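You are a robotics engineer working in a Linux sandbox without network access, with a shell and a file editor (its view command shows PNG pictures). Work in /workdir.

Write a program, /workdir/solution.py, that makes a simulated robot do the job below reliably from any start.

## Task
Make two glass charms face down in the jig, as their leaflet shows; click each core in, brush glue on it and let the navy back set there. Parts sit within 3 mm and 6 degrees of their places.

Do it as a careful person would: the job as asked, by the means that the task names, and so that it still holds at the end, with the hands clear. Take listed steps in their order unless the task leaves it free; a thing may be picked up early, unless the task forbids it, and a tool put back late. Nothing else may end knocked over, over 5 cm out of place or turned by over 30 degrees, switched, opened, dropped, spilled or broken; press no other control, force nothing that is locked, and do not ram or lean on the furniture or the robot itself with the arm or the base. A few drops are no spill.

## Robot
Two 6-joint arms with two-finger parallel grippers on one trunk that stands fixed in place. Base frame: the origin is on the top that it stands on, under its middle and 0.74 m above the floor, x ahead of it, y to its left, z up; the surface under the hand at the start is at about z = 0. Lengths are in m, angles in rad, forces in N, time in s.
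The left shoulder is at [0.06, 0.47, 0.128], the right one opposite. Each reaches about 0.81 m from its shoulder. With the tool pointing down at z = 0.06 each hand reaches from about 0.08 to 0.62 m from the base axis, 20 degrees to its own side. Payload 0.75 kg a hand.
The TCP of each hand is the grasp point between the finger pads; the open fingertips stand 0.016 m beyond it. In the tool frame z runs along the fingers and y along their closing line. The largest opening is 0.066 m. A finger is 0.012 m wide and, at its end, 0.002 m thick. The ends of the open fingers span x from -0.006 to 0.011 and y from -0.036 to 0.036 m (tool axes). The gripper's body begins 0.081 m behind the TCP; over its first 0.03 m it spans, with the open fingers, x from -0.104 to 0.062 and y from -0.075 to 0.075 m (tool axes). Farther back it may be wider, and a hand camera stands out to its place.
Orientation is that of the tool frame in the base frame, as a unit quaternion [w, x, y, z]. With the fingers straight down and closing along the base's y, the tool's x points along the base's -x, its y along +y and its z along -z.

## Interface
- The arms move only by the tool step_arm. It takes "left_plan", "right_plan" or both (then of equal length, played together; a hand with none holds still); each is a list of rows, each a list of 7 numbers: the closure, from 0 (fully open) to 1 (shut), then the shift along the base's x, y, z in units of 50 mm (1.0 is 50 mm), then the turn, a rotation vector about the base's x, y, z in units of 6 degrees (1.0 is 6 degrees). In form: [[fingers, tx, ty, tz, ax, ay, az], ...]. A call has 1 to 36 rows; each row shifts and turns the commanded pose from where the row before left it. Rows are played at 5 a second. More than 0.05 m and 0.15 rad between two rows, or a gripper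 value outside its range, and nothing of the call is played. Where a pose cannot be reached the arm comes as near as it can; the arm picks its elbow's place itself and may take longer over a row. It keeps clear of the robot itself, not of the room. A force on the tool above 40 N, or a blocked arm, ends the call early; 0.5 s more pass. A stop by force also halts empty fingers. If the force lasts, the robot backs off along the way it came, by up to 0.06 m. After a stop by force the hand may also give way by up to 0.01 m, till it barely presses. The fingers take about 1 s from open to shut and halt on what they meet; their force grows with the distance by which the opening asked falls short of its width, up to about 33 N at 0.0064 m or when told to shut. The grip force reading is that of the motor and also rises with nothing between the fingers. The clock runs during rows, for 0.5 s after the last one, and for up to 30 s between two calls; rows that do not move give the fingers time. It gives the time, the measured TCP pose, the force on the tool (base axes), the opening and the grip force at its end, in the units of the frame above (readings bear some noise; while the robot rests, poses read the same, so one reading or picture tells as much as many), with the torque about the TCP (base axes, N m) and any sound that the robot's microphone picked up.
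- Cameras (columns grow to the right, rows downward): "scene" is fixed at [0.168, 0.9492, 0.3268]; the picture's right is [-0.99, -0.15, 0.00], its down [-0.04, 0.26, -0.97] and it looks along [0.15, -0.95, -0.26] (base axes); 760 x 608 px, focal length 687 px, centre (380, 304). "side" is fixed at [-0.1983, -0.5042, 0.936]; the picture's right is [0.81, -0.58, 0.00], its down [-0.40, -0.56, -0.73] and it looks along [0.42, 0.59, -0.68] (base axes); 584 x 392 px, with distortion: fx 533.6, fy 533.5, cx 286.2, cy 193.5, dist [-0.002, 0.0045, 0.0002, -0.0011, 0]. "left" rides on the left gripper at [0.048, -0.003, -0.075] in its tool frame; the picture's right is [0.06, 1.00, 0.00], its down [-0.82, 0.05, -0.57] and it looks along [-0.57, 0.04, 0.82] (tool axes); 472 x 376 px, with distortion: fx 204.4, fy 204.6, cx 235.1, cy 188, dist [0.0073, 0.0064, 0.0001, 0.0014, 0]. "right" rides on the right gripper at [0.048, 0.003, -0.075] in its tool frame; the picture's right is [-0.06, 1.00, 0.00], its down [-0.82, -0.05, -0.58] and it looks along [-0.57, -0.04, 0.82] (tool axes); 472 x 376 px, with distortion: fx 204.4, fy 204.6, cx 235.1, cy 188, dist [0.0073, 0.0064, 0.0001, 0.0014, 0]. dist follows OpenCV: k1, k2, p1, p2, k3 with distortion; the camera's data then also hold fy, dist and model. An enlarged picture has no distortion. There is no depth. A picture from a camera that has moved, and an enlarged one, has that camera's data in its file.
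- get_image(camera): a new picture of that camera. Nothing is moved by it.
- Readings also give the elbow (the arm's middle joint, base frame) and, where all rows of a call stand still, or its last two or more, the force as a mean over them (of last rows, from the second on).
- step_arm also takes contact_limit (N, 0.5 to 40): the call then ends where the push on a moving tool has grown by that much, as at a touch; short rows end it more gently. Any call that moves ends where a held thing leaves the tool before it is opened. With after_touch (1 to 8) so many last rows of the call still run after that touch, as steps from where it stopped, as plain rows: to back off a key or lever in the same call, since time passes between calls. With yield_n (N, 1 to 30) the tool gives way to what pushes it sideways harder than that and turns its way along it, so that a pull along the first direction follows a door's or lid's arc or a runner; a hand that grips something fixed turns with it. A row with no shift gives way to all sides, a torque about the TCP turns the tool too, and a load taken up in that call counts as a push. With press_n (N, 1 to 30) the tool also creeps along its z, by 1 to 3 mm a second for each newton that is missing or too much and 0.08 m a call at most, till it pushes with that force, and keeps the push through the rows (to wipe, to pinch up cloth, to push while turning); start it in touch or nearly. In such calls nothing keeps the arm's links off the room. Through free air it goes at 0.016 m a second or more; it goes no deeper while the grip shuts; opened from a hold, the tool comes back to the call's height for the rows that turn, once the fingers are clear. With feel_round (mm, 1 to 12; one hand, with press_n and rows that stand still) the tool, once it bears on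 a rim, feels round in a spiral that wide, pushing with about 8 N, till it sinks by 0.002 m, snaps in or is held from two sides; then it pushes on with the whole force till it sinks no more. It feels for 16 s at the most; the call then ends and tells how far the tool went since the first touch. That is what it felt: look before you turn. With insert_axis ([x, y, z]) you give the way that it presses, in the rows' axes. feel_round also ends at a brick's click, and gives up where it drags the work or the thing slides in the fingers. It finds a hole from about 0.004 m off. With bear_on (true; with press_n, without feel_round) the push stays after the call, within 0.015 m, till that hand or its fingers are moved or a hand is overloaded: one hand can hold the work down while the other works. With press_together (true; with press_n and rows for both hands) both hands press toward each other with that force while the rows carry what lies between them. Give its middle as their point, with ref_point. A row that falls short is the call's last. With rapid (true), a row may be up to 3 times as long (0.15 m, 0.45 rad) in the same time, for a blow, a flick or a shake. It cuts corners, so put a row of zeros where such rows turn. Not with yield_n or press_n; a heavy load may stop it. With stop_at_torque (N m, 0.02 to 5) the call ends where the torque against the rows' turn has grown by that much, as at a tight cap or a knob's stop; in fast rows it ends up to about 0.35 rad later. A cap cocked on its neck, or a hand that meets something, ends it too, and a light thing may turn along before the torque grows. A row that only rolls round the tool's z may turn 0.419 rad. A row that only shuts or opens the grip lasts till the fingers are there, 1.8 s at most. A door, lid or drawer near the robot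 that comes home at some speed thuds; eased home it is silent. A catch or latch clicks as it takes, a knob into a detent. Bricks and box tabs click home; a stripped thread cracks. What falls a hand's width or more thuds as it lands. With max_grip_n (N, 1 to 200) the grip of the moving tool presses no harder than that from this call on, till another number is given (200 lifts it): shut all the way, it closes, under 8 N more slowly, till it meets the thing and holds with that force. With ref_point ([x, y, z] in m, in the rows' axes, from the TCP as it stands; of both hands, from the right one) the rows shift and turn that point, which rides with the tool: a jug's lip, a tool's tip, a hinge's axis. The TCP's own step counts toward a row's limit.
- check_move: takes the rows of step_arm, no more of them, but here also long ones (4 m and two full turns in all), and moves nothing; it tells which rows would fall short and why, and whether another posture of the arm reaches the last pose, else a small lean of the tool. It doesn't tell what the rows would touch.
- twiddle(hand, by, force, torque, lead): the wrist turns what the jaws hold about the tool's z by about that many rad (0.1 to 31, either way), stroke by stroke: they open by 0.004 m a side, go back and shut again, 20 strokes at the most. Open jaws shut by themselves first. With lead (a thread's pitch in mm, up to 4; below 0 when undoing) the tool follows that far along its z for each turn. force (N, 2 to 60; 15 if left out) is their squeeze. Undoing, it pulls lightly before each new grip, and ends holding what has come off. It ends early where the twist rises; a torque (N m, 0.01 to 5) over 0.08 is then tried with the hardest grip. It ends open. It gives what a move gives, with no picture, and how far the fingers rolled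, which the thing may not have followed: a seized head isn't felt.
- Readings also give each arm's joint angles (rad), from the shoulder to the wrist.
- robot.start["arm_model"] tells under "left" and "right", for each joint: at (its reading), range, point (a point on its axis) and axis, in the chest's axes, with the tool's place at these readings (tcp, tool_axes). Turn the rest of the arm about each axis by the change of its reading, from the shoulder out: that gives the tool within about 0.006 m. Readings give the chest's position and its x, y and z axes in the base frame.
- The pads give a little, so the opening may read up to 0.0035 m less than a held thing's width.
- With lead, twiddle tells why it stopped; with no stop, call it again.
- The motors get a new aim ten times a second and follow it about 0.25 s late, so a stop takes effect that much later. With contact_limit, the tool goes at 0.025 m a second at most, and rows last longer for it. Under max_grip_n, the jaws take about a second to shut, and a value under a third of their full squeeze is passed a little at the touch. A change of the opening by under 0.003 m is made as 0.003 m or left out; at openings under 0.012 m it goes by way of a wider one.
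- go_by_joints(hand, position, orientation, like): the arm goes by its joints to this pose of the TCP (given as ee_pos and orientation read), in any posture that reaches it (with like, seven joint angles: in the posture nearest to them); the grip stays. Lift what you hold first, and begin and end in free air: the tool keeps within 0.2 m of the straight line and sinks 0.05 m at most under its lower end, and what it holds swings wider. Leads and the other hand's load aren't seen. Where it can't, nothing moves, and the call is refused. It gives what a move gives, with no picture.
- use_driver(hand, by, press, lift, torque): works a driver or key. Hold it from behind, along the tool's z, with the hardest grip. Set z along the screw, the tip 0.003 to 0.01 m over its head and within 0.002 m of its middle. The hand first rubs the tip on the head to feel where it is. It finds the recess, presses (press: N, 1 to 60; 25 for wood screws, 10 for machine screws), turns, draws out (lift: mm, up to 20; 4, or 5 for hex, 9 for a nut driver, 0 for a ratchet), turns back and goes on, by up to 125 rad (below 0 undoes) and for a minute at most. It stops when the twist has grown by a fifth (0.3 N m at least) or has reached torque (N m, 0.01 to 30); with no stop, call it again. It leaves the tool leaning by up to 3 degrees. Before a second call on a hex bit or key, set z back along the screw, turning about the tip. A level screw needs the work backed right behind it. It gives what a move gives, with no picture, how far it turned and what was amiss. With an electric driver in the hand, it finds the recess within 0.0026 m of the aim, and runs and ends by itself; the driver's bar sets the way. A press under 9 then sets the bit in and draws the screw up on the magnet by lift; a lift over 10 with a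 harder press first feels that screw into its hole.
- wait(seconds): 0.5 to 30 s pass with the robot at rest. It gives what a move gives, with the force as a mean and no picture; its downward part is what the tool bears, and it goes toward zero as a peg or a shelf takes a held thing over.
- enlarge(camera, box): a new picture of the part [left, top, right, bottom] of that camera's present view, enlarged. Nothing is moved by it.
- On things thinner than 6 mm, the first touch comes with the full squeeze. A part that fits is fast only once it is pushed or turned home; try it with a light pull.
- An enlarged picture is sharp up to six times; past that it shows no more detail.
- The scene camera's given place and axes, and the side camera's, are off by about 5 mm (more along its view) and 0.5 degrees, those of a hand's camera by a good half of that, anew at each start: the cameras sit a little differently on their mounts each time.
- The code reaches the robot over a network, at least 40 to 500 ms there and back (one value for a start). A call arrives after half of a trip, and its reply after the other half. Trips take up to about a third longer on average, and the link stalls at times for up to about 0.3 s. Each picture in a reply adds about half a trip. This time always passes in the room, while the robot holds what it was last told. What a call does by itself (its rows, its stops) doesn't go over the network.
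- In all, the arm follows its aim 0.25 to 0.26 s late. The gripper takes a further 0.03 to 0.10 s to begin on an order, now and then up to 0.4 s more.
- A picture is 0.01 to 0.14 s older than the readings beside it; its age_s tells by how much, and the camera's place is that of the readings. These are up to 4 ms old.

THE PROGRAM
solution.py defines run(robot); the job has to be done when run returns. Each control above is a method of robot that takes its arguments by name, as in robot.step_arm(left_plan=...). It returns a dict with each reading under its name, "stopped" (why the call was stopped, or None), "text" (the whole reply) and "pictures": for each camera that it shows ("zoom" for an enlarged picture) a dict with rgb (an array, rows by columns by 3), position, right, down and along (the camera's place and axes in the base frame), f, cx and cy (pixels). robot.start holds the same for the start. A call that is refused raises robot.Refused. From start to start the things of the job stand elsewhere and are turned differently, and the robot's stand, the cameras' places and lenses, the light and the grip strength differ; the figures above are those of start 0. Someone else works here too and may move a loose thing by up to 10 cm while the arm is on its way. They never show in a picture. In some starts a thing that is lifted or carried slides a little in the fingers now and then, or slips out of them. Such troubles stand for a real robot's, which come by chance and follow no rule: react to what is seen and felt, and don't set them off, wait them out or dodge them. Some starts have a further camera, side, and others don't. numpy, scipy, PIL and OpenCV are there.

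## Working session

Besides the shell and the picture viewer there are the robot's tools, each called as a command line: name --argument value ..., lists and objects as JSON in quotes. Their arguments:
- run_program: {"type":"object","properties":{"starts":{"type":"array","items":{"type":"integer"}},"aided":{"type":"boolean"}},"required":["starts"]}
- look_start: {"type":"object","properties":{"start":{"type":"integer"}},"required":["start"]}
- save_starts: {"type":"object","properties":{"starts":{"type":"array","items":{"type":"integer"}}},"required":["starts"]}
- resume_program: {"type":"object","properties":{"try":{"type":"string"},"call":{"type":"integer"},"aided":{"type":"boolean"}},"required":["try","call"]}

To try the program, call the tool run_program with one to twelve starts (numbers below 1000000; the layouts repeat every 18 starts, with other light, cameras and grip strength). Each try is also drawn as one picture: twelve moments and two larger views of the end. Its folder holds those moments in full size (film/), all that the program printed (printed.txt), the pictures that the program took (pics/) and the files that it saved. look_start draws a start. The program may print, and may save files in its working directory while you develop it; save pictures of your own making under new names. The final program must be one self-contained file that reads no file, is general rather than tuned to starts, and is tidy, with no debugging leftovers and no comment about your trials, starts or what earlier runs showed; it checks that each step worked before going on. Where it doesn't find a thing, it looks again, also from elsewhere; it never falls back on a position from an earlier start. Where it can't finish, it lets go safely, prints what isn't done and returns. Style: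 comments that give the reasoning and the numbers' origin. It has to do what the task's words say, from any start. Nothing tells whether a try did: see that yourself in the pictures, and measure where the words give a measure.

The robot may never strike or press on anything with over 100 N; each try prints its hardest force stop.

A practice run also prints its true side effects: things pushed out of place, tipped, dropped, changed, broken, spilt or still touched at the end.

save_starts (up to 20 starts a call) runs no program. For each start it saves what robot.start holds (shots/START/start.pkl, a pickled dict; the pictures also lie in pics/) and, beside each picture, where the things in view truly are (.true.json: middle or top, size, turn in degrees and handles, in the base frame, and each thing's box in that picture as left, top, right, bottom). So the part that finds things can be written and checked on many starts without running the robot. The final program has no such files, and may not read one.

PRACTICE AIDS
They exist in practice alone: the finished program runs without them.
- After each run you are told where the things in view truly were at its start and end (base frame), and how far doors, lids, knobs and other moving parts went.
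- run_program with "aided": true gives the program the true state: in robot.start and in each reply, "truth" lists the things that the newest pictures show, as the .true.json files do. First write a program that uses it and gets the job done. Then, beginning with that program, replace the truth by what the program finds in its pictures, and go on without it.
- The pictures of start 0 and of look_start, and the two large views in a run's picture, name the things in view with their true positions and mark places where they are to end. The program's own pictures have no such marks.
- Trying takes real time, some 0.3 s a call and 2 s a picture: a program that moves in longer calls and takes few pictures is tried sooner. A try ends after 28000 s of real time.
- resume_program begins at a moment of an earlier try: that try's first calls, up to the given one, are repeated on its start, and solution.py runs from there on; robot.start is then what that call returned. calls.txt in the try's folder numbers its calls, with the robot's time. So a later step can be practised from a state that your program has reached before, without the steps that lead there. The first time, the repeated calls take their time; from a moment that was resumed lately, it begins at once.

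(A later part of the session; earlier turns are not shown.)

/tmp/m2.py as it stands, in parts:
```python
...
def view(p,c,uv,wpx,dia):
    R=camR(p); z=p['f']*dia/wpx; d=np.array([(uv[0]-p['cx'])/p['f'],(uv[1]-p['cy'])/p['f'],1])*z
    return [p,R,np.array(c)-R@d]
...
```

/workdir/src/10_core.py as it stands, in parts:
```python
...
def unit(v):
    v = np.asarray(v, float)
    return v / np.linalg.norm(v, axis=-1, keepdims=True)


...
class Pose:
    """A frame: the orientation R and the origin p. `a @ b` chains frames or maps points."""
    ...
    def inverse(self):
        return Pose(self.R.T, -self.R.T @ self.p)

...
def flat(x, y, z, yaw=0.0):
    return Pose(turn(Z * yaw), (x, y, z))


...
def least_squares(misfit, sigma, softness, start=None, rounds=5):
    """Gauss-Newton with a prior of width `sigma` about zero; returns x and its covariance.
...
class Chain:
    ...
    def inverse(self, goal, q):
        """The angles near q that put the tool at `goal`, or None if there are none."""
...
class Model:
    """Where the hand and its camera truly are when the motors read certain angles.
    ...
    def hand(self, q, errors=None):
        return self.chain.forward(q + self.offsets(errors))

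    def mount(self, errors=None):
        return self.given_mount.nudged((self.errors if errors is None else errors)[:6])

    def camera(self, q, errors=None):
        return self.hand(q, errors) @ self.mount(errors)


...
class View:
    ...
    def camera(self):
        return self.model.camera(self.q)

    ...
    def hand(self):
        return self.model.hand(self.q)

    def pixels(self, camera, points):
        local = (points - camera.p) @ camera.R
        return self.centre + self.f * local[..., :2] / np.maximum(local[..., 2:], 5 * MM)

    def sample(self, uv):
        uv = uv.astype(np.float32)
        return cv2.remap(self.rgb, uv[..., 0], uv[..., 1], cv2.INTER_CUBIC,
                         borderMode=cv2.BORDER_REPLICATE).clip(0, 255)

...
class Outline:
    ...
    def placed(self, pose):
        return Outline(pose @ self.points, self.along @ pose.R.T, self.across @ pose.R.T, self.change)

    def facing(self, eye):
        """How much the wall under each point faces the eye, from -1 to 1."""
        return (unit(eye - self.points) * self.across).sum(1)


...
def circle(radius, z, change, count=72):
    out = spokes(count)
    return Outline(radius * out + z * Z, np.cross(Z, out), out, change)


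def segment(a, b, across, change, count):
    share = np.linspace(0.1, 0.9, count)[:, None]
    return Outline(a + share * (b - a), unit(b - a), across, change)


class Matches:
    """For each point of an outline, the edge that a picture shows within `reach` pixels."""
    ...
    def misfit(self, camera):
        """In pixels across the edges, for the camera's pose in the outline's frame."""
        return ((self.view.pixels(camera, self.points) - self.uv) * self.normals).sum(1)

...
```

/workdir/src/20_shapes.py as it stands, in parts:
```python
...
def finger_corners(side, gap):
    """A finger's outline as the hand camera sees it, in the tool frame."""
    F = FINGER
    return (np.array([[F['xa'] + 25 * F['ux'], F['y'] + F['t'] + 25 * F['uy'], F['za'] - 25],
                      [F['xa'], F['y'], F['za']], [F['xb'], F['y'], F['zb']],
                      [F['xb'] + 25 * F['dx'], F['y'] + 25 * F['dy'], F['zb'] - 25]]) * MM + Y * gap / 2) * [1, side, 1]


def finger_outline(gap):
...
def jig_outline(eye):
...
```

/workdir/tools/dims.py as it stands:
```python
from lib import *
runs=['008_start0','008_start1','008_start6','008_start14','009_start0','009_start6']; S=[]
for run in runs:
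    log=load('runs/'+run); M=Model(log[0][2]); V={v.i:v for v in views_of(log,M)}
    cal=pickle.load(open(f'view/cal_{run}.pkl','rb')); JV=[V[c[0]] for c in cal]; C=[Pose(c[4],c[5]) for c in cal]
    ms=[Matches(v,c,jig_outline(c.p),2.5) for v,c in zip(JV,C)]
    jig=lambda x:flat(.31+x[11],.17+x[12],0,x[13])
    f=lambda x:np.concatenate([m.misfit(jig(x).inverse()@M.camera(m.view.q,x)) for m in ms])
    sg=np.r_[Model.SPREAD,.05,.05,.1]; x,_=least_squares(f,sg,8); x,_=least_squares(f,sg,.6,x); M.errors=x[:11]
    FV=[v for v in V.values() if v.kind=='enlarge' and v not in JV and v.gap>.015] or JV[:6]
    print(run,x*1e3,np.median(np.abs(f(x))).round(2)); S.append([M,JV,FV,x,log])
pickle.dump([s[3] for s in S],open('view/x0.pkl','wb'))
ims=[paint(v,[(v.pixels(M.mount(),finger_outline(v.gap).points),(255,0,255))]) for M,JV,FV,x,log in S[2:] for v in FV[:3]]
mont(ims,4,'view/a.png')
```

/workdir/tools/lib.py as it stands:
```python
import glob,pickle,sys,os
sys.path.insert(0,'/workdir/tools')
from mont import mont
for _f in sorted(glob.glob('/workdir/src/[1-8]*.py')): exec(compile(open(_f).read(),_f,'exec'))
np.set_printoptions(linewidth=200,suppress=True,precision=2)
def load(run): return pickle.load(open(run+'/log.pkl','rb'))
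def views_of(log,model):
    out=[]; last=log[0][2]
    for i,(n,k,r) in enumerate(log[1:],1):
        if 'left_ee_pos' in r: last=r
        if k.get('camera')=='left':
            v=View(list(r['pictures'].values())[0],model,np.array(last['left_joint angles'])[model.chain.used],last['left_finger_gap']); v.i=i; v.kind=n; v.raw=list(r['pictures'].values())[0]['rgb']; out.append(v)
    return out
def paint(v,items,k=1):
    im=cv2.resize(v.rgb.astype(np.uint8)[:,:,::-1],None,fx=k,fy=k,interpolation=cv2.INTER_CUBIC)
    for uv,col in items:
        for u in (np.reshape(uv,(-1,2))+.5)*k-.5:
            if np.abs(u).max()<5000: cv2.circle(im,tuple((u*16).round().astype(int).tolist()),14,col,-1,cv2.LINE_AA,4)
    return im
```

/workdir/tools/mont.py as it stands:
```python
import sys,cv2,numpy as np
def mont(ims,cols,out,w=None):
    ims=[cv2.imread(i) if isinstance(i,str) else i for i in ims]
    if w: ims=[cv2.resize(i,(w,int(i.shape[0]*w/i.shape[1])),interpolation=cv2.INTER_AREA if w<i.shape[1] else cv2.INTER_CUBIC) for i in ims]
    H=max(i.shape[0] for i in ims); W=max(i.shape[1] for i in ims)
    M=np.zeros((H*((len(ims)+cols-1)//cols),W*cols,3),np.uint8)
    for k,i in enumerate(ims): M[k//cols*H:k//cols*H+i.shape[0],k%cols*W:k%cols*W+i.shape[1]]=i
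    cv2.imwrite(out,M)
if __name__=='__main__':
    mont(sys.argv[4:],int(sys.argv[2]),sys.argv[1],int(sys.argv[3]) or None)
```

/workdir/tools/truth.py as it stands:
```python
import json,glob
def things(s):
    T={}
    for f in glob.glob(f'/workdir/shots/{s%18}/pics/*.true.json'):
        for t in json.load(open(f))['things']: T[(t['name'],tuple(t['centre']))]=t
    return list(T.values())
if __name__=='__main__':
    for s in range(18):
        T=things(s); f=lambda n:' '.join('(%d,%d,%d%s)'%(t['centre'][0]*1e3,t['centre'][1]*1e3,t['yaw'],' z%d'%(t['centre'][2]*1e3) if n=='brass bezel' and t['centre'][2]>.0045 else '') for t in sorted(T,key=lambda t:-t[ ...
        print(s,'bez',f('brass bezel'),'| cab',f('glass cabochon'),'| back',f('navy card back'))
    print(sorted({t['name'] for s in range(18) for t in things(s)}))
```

View /workdir/view/a.png

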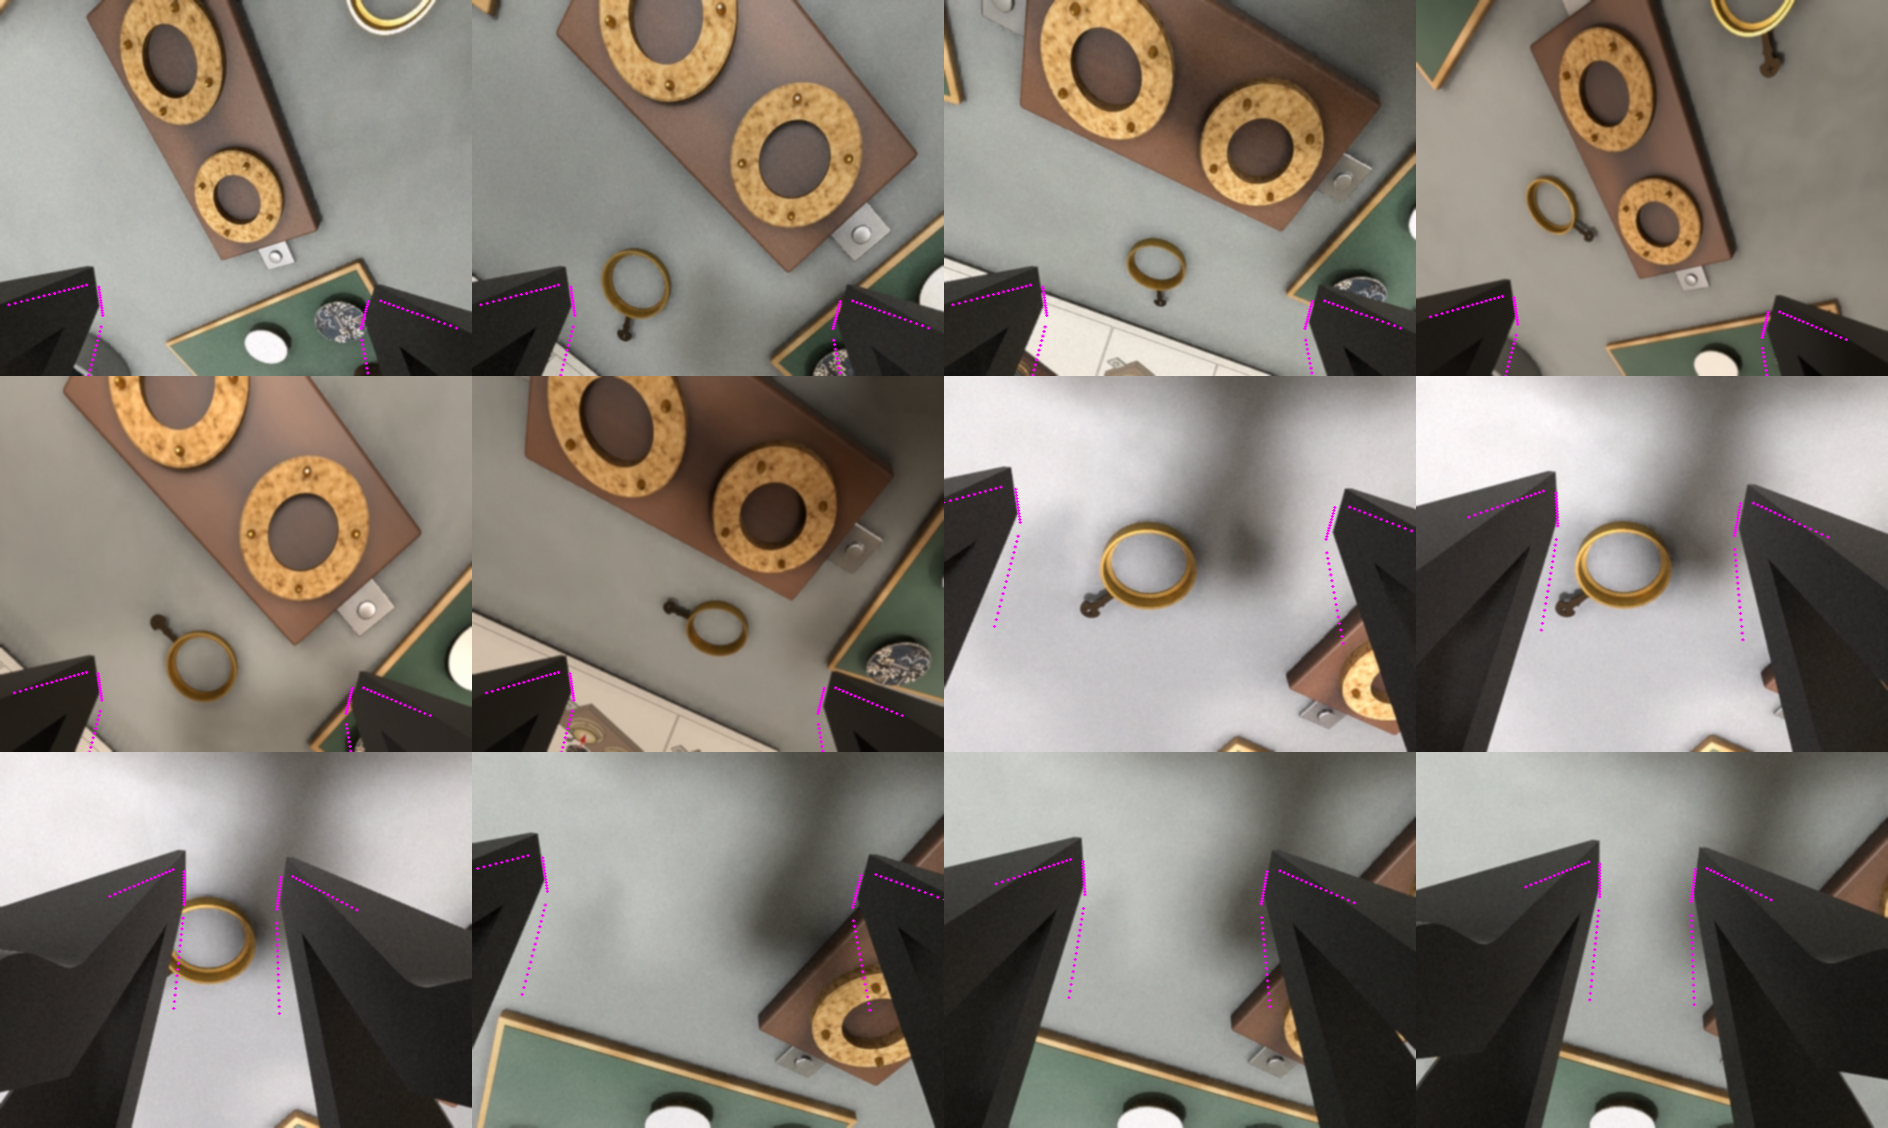

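```bash
cd /workdir; cat >> tools/dims.py <<'E'
FINGER.update(xa=8,xb=-2.5,dy=.05,dx=-.5)
fk=list(FINGER); jk=['R','Rz','r','rz','a','b','h']; F0=dict(FINGER); J0=dict(JIG)
fs=np.array([3,3,3,3,1,1,.2,.2,.2,.2]); js=np.array([.5,.5,.5,.5,.5,.5,.5])
def setd(x):
    FINGER.update({k:F0[k]+x[i] for i,k in enumerate(fk)}); JIG.update({k:J0[k]+x[10+i] for i,k in enumerate(jk)})
x=np.r_[np.zeros(17),np.concatenate([s[3] for s in S])]; sg=np.r_[fs,js,np.tile(np.r_[Model.SPREAD,.05,.05,.1],len(S))]
jig=lambda y:flat(.31+y[11],.17+y[12],0,y[13])
def sens(fn,keys,D,m):
    # how each matched point moves with each dimension
    o=fn(); idx=np.linalg.norm(m.points[:,None]-o.points[None],axis=2).argmin(1); out=[]
    for k in keys:
        D[k]+=1e-4; o2=fn(); D[k]-=1e-4; out.append((o2.points[idx]-o.points[idx])/1e-4 if len(o2)==len(o) else 0*m.points)
    return np.array(out)
for reach,soft in((14,4),(6,1.5),(3,.5),(2.5,.4)):
    setd(x); obs=[]; x0=x.copy()
    for j,(M,JV,FV,_,log) in enumerate(S):
        y=x[17+14*j:][:14]; M.errors=y[:11]
        for v in JV:
            c=jig(y).inverse()@v.camera; m=Matches(v,c,jig_outline(c.p),3); obs.append((j,m,sens(lambda:jig_outline(c.p),jk,JIG,m),1))
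        for v in FV:
            m=Matches(v,M.mount(),finger_outline(v.gap),reach,False); obs.append((j,m,sens(lambda:finger_outline(v.gap),fk,FINGER,m),0))
    cache={}
    def f(x):
        o=[]
        for n,(j,m,D,isj) in enumerate(obs):
            y=x[17+14*j:][:14]; M=S[j][0]; d=(x-x0)[10:17] if isj else (x-x0)[:10]; key=(n,y.tobytes(),d.tobytes())
            if key not in cache:
                c=jig(y).inverse()@M.camera(m.view.q,y) if isj else M.mount(y)
                cache[key]=((m.view.pixels(c,m.points+np.tensordot(d,D,1))-m.uv)*m.normals).sum(1)*(.35 if isj else 1)
            o.append(cache[key])
        return np.concatenate(o)
    x,C=least_squares(f,sg,soft,x,3); setd(x)
    print({k:round(v,3) for k,v in FINGER.items()},{k:round(v,2) for k,v in JIG.items()})
for j,s in enumerate(S):
    y=x[17+14*j:][:14]; s[0].errors=y[:11]
    print(runs[j],y*1e3,'jig',np.median(np.abs(np.concatenate([m.misfit(jig(y).inverse()@m.view.camera) for jj,m,D,isj in obs if jj==j and isj]))).round(2),'fing',np.median(np.abs(np.concatenate([m.misfit(s[0].mount()) for jj,m,D,isj in obs if jj==j and not isj]))).round(2))
print(np.sqrt(np.diag(C))[:17])
ims=[paint(v,[(v.pixels(M.mount(),finger_outline(v.gap).points),(255,0,255))]) for M,JV,FV,x,log in S[4:] for v in FV[:3]]
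mont(ims,3,'view/a.png')
for M,JV,FV,_,log in S[4:]:
    for i,(n,k,r) in enumerate(log):
        if k.get('camera')=='scene':
            r=log[i-1][2]; P=Pose(Rotation.from_quat(np.roll(r['left_orientation'],-1)).as_matrix(),r['left_ee_pos']); q=M.chain.inverse(P,np.array(r['left_joint angles'])[M.chain.used]); H=M.hand(q)
            print('touch',r['left_contact_force'][2],np.array([(H@finger_corners(s,r['left_finger_gap'])[1:3])[:,2] for s in(-1,1)]).ravel()*1e3,'z axis',H.R[:,2], 'x axis z',H.R[2,0].round(3))
E
time python3 tools/dims.py | tail -n +7
```

```text
{'xa': np.float64(8.782), 'za': np.float64(14.963), 'xb': np.float64(-1.098), 'zb': np.float64(15.161), 'y': np.float64(-0.069), 't': np.float64(1.425), 'ux': np.float64(0.19), 'uy': np.float64(0.468), 'dx': np.float64(-0.384), 'dy': np.float64(0.113)} {'R': np.float64(29.78), 'Rz': np.float64(19.68), 'r': np.float64(16.29), 'rz': np.float64(20.31), 'a': np.float64(39.9), 'b': np.float64(79.87), 'h': np.float64(11.24), 'n': 40.0}
{'xa': np.float64(8.636), 'za': np.float64(14.955), 'xb': np.float64(-1.371), 'zb': np.float64(15.111), 'y': np.float64(-0.08), 't': np.float64(1.578), 'ux': np.float64(0.191), 'uy': np.float64(0.467), 'dx': np.float64(-0.359), 'dy': np.float64(0.098)} {'R': np.float64(29.79), 'Rz': np.float64(19.78), 'r': np.float64(16.33), 'rz': np.float64(20.59), 'a': np.float64(39.93), 'b': np.float64(79.91), 'h': np.float64(11.21), 'n': 40.0}
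{'xa': np.float64(8.558), 'za': np.float64(14.926), 'xb': np.float64(-1.359), 'zb': np.float64(15.074), 'y': np.float64(-0.091), 't': np.float64(1.826), 'ux': np.float64(0.195), 'uy': np.float64(0.452), 'dx': np.float64(-0.358), 'dy': np.float64(0.097)} {'R': np.float64(29.81), 'Rz': np.float64(19.97), 'r': np.float64(16.34), 'rz': np.float64(20.86), 'a': np.float64(39.92), 'b': np.float64(79.91), 'h': np.float64(11.43), 'n': 40.0}
{'xa': np.float64(8.56), 'za': np.float64(14.911), 'xb': np.float64(-1.348), 'zb': np.float64(15.057), 'y': np.float64(-0.096), 't': np.float64(1.839), 'ux': np.float64(0.195), 'uy': np.float64(0.45), 'dx': np.float64(-0.356), 'dy': np.float64(0.096)} {'R': np.float64(29.82), 'Rz': np.float64(19.99), 'r': np.float64(16.34), 'rz': np.float64(20.89), 'a': np.float64(39.92), 'b': np.float64(79.91), 'h': np.float64(11.46), 'n': 40.0}
008_start0 [ -1.99  -0.3    1.46   0.84   2.35  -4.88   0.02   1.65 -22.92 -30.07 -34.07  33.06  -7.15  12.76] jig 0.23 fing 0.09
008_start1 [  1.04   1.61   3.44   3.87   1.33   0.81  -0.2   -0.45  11.17   4.03  14.57 -26.73 -11.56   1.46] jig 0.3 fing 0.09
008_start6 [ -3.06  -0.25  -0.65  -1.38   1.22  -6.02  -0.7    1.84  40.11 -40.87 -65.62 -21.69 -15.17  -6.13] jig 0.3 fing 0.07
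008_start14 [  1.08   1.71  -4.35   0.5    5.66  -0.69  -3.8    3.5   22.1   -2.19  -3.4  -27.35 -12.5   -6.21] jig 0.27 fing 0.09
009_start0 [ -1.9   -0.36   1.43   0.47   1.9   -5.26   0.29   1.47 -23.79 -29.58 -33.59  33.07  -6.83  13.07] jig 0.26 fing 0.17
009_start6 [ -2.99   0.09  -0.68   1.23   0.85  -4.57   1.21  -0.55  40.15 -39.8  -72.09 -21.39 -15.27 -12.99] jig 0.28 fing 0.24
[0.07 0.07 0.05 0.07 0.02 0.22 0.   0.01 0.01 0.   0.01 0.12 0.02 0.12 0.02 0.02 0.12]
touch 28.5 [1.08 1.36 1.53 1.8 ] z axis [ 0.03 -0.03 -1.  ] x axis z -0.043
touch 30.3 [1.3  1.56 1.3  1.56] z axis [ 0.03 -0.03 -1.  ] x axis z -0.041
touch 6.7 [1.49 5.08 2.1  5.69] z axis [ 0.18 -0.33 -0.93] x axis z -0.376
touch 20.2 [1.94 7.71 2.12 7.9 ] z axis [ 0.26 -0.53 -0.8 ] x axis z -0.594
touch 22.8 [3.52 1.3  3.53 1.31] z axis [-0.1   0.19 -0.98] x axis z 0.21
touch 33.3 [2.9  3.23 1.51 1.84] z axis [-0.01 -0.06 -1.  ] x axis z -0.048
touch 28.9 [1.59 1.91 1.6  1.91] z axis [-0.01 -0.06 -1.  ] x axis z -0.047
touch 0.4 [2.59 6.28 2.05 5.74] z axis [ 0.17 -0.35 -0.92] x axis z -0.386
touch 18.5 [3.48 9.22 2.68 8.42] z axis [ 0.26 -0.53 -0.81] x axis z -0.591
touch 20.5 [5.74 3.65 3.78 1.7 ] z axis [-0.14  0.15 -0.98] x axis z 0.196
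real	0m11.537s
user	0m12.845s
sys	0m0.405s
```

View /workdir/view/a.png

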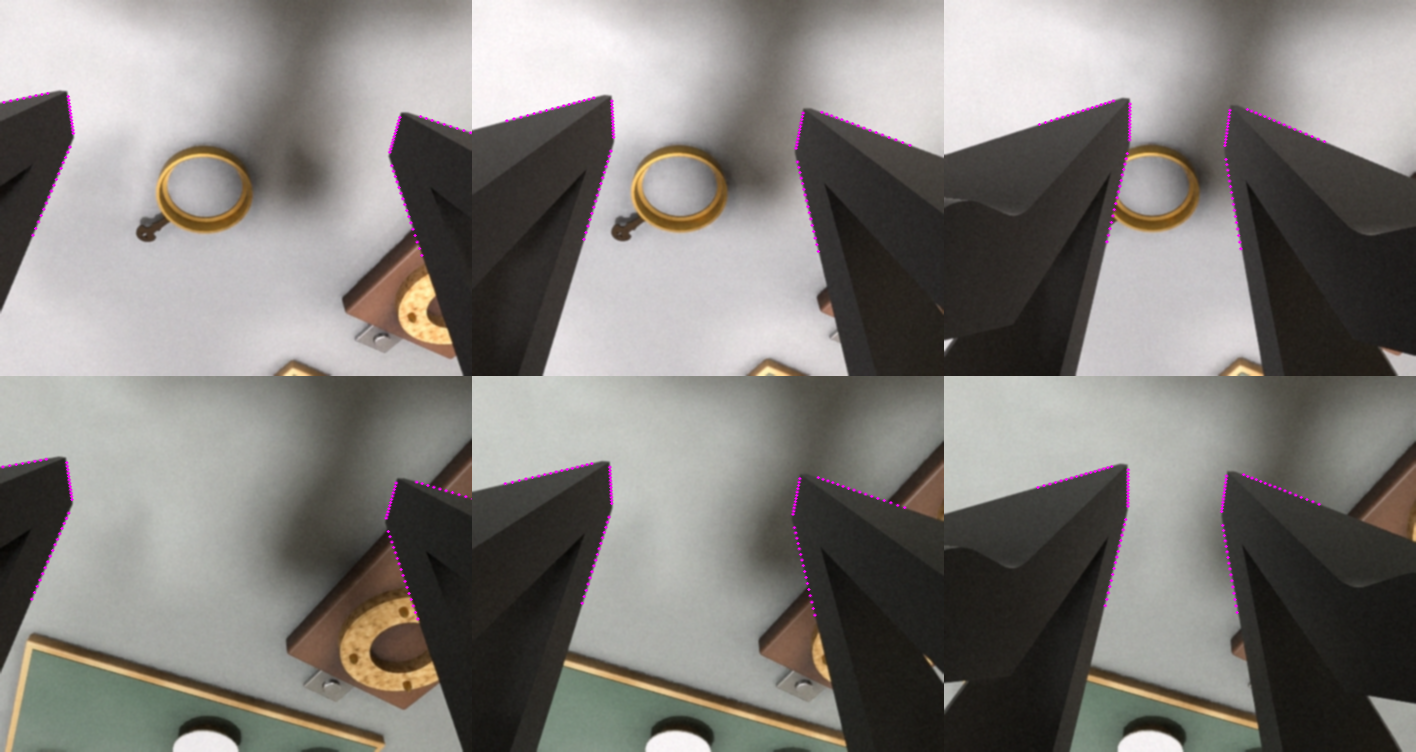

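```bash
cd /workdir; cat > src/20_shapes.py <<'E'


# ---------------------------------------------------------------- shapes
# Lengths are measured from pictures of the things, in mm.

LIGHTER = np.ones(3)

# A finger's inner face in the tool frame, y counted outward from half the opening: a point
# 25 mm up its back, the two corners of its tip, and a point 25 mm up its front.
FINGER = np.array([[13.4, 13.0, -10.1], [8.6, -0.1, 14.9], [-1.35, -0.1, 15.05], [-10.25, 2.3, -9.95]]) * MM
FINGER_END = 1.8 * MM    # thickness of the tip
FINGER_TIP = 16 * MM     # how far beyond the TCP the pads end (from the robot's description)

NEST_Y = 40 * MM         # the nests' middles along the jig
NEST_TOP = 20 * MM


def finger_corners(side, gap):
    return (FINGER + Y * gap / 2) * [1, side, 1]


def finger_outline(gap):
    edges = []
    for side in (-1, 1):
        back, near, far, front = finger_corners(side, gap)
        edges += [segment(near + side * FINGER_END * Y, back, X, LIGHTER, 16),
                  segment(near, far, -side * Y, LIGHTER, 12),
                  segment(far, front, -side * Y, LIGHTER, 16)]
    return sum(edges[1:], edges[0])


def jig_outline(eye, empty=True):
    """The jig's edges that turn away from the eye: there no wall or shadow lies beside them."""
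    edges = []
    for side in (-1, 1):
        nest = Pose(p=side * NEST_Y * Y)
        rim = circle(29.8 * MM, 19.5 * MM, -LIGHTER, 90).placed(nest)
        edges.append(rim[rim.facing(eye) < -0.05])
        if empty:
            hole = circle(16.35 * MM, 20.4 * MM, LIGHTER, 60).placed(nest)
            edges.append(hole[hole.facing(eye) > 0.05])
    corners = np.array([[1, 1, 1], [-1, 1, 1], [-1, -1, 1], [1, -1, 1]]) * [39.9, 79.9, 11.0] * MM
    for a, b in zip(corners, np.roll(corners, -1, 0)):
        edge = segment(a, b, np.cross(unit(b - a), Z), [-0.1, 0.5, 0.8], 24)   # brown to grey
        passing = edge.points + (eye - edge.points) * (NEST_TOP - a[2]) / (eye[2] - a[2])
        clear = np.hypot(passing[:, 0], np.abs(passing[:, 1]) - NEST_Y) > 32 * MM
        edges.append(edge[clear & (edge.facing(eye) < -0.03)])
    return sum(edges[1:], edges[0])
E
cat > src/30_find.py <<'E'


# ---------------------------------------------------------------- finding things

def tones(rgb):
    """Log brightness, redness and yellowness: light and colour cast only add to these."""
    r, g, b = np.moveaxis(np.log(np.asarray(rgb, np.float32) + 8), -1, 0)
    return np.stack([(r + g + b) / 3, r - g, g - b], -1)


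class Map:
    """What the views show of the level plane at height z, seen from straight above."""

    def __init__(self, views, z, low, high, step):
        self.low, self.step = np.array(low[:2], float), step
        xs, ys = (np.arange(a, b, step) for a, b in zip(low[:2], high[:2]))
        self.points = np.stack(np.meshgrid(xs, ys, [z], indexing="ij"), -1)[:, :, 0]
        total, weights = 0, 0
        for view in views:
            camera = view.camera
            uv, ray = view.pixels(camera, self.points), camera.p - self.points
            free = view.free(uv) & (ray @ camera.R[:, 2] < 0)
            if not free.any():
                continue
            seen = tones(view.sample(uv))
            # Near and steep views show the plane best.
            weight = free * (ray[..., 2] ** 3 / (ray ** 2).sum(-1) ** 2) ** 4
            seen[..., 0] -= np.median(seen[free][:, 0])   # each picture has its own exposure
            total, weights = total + seen * weight[..., None], weights + weight
        weights = weights + np.zeros(self.points.shape[:2])
        self.seen = weights > 0
        self.tones = (total / np.maximum(weights, 1e-30)[..., None] + np.zeros(3)).astype(np.float32)
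E
cat > tools/t1.py <<'E'
from lib import *
from truth import things
runs=['008_start0','008_start1','008_start6','008_start14']; X0=pickle.load(open('view/x0.pkl','rb')); ims=[]
def rgb_of(m,wb=True):
    t=m.tones.copy()
    if wb: t[...,1:]-=np.median(t[m.seen][:,1:],0)
    L,a,b=np.moveaxis(t,-1,0); g=L-(a-b)/3; return (np.exp(np.stack([g-b,g,g+a],-1))*150-8).clip(0,255).astype(np.uint8)*m.seen[...,None]
if __name__=='__main__':
  for run,x in zip(runs,X0):
    log=load('runs/'+run); M=Model(log[0][2]); M.errors=x[:11]; V=[v for v in views_of(log,M) if v.kind=='get_image']
    m=Map(V,.019,(0.02,-.24),(.62,.62),.001); im=np.ascontiguousarray(rgb_of(m))
    for t in things(int(run.split('start')[1])):
        if t['size'][0]==.038: c=(np.array(t['centre'][:2])-m.low)/m.step; cv2.circle(im,(int(c[1]*16),int(c[0]*16)),19*16,(255,0,255),1,cv2.LINE_AA,4)
    ims.append(im[::-1,::-1])
  mont(ims,2,'view/a.png')
E
time python3 tools/t1.py
```

```text
real	0m2.445s
user	0m2.510s
sys	0m0.251s
```

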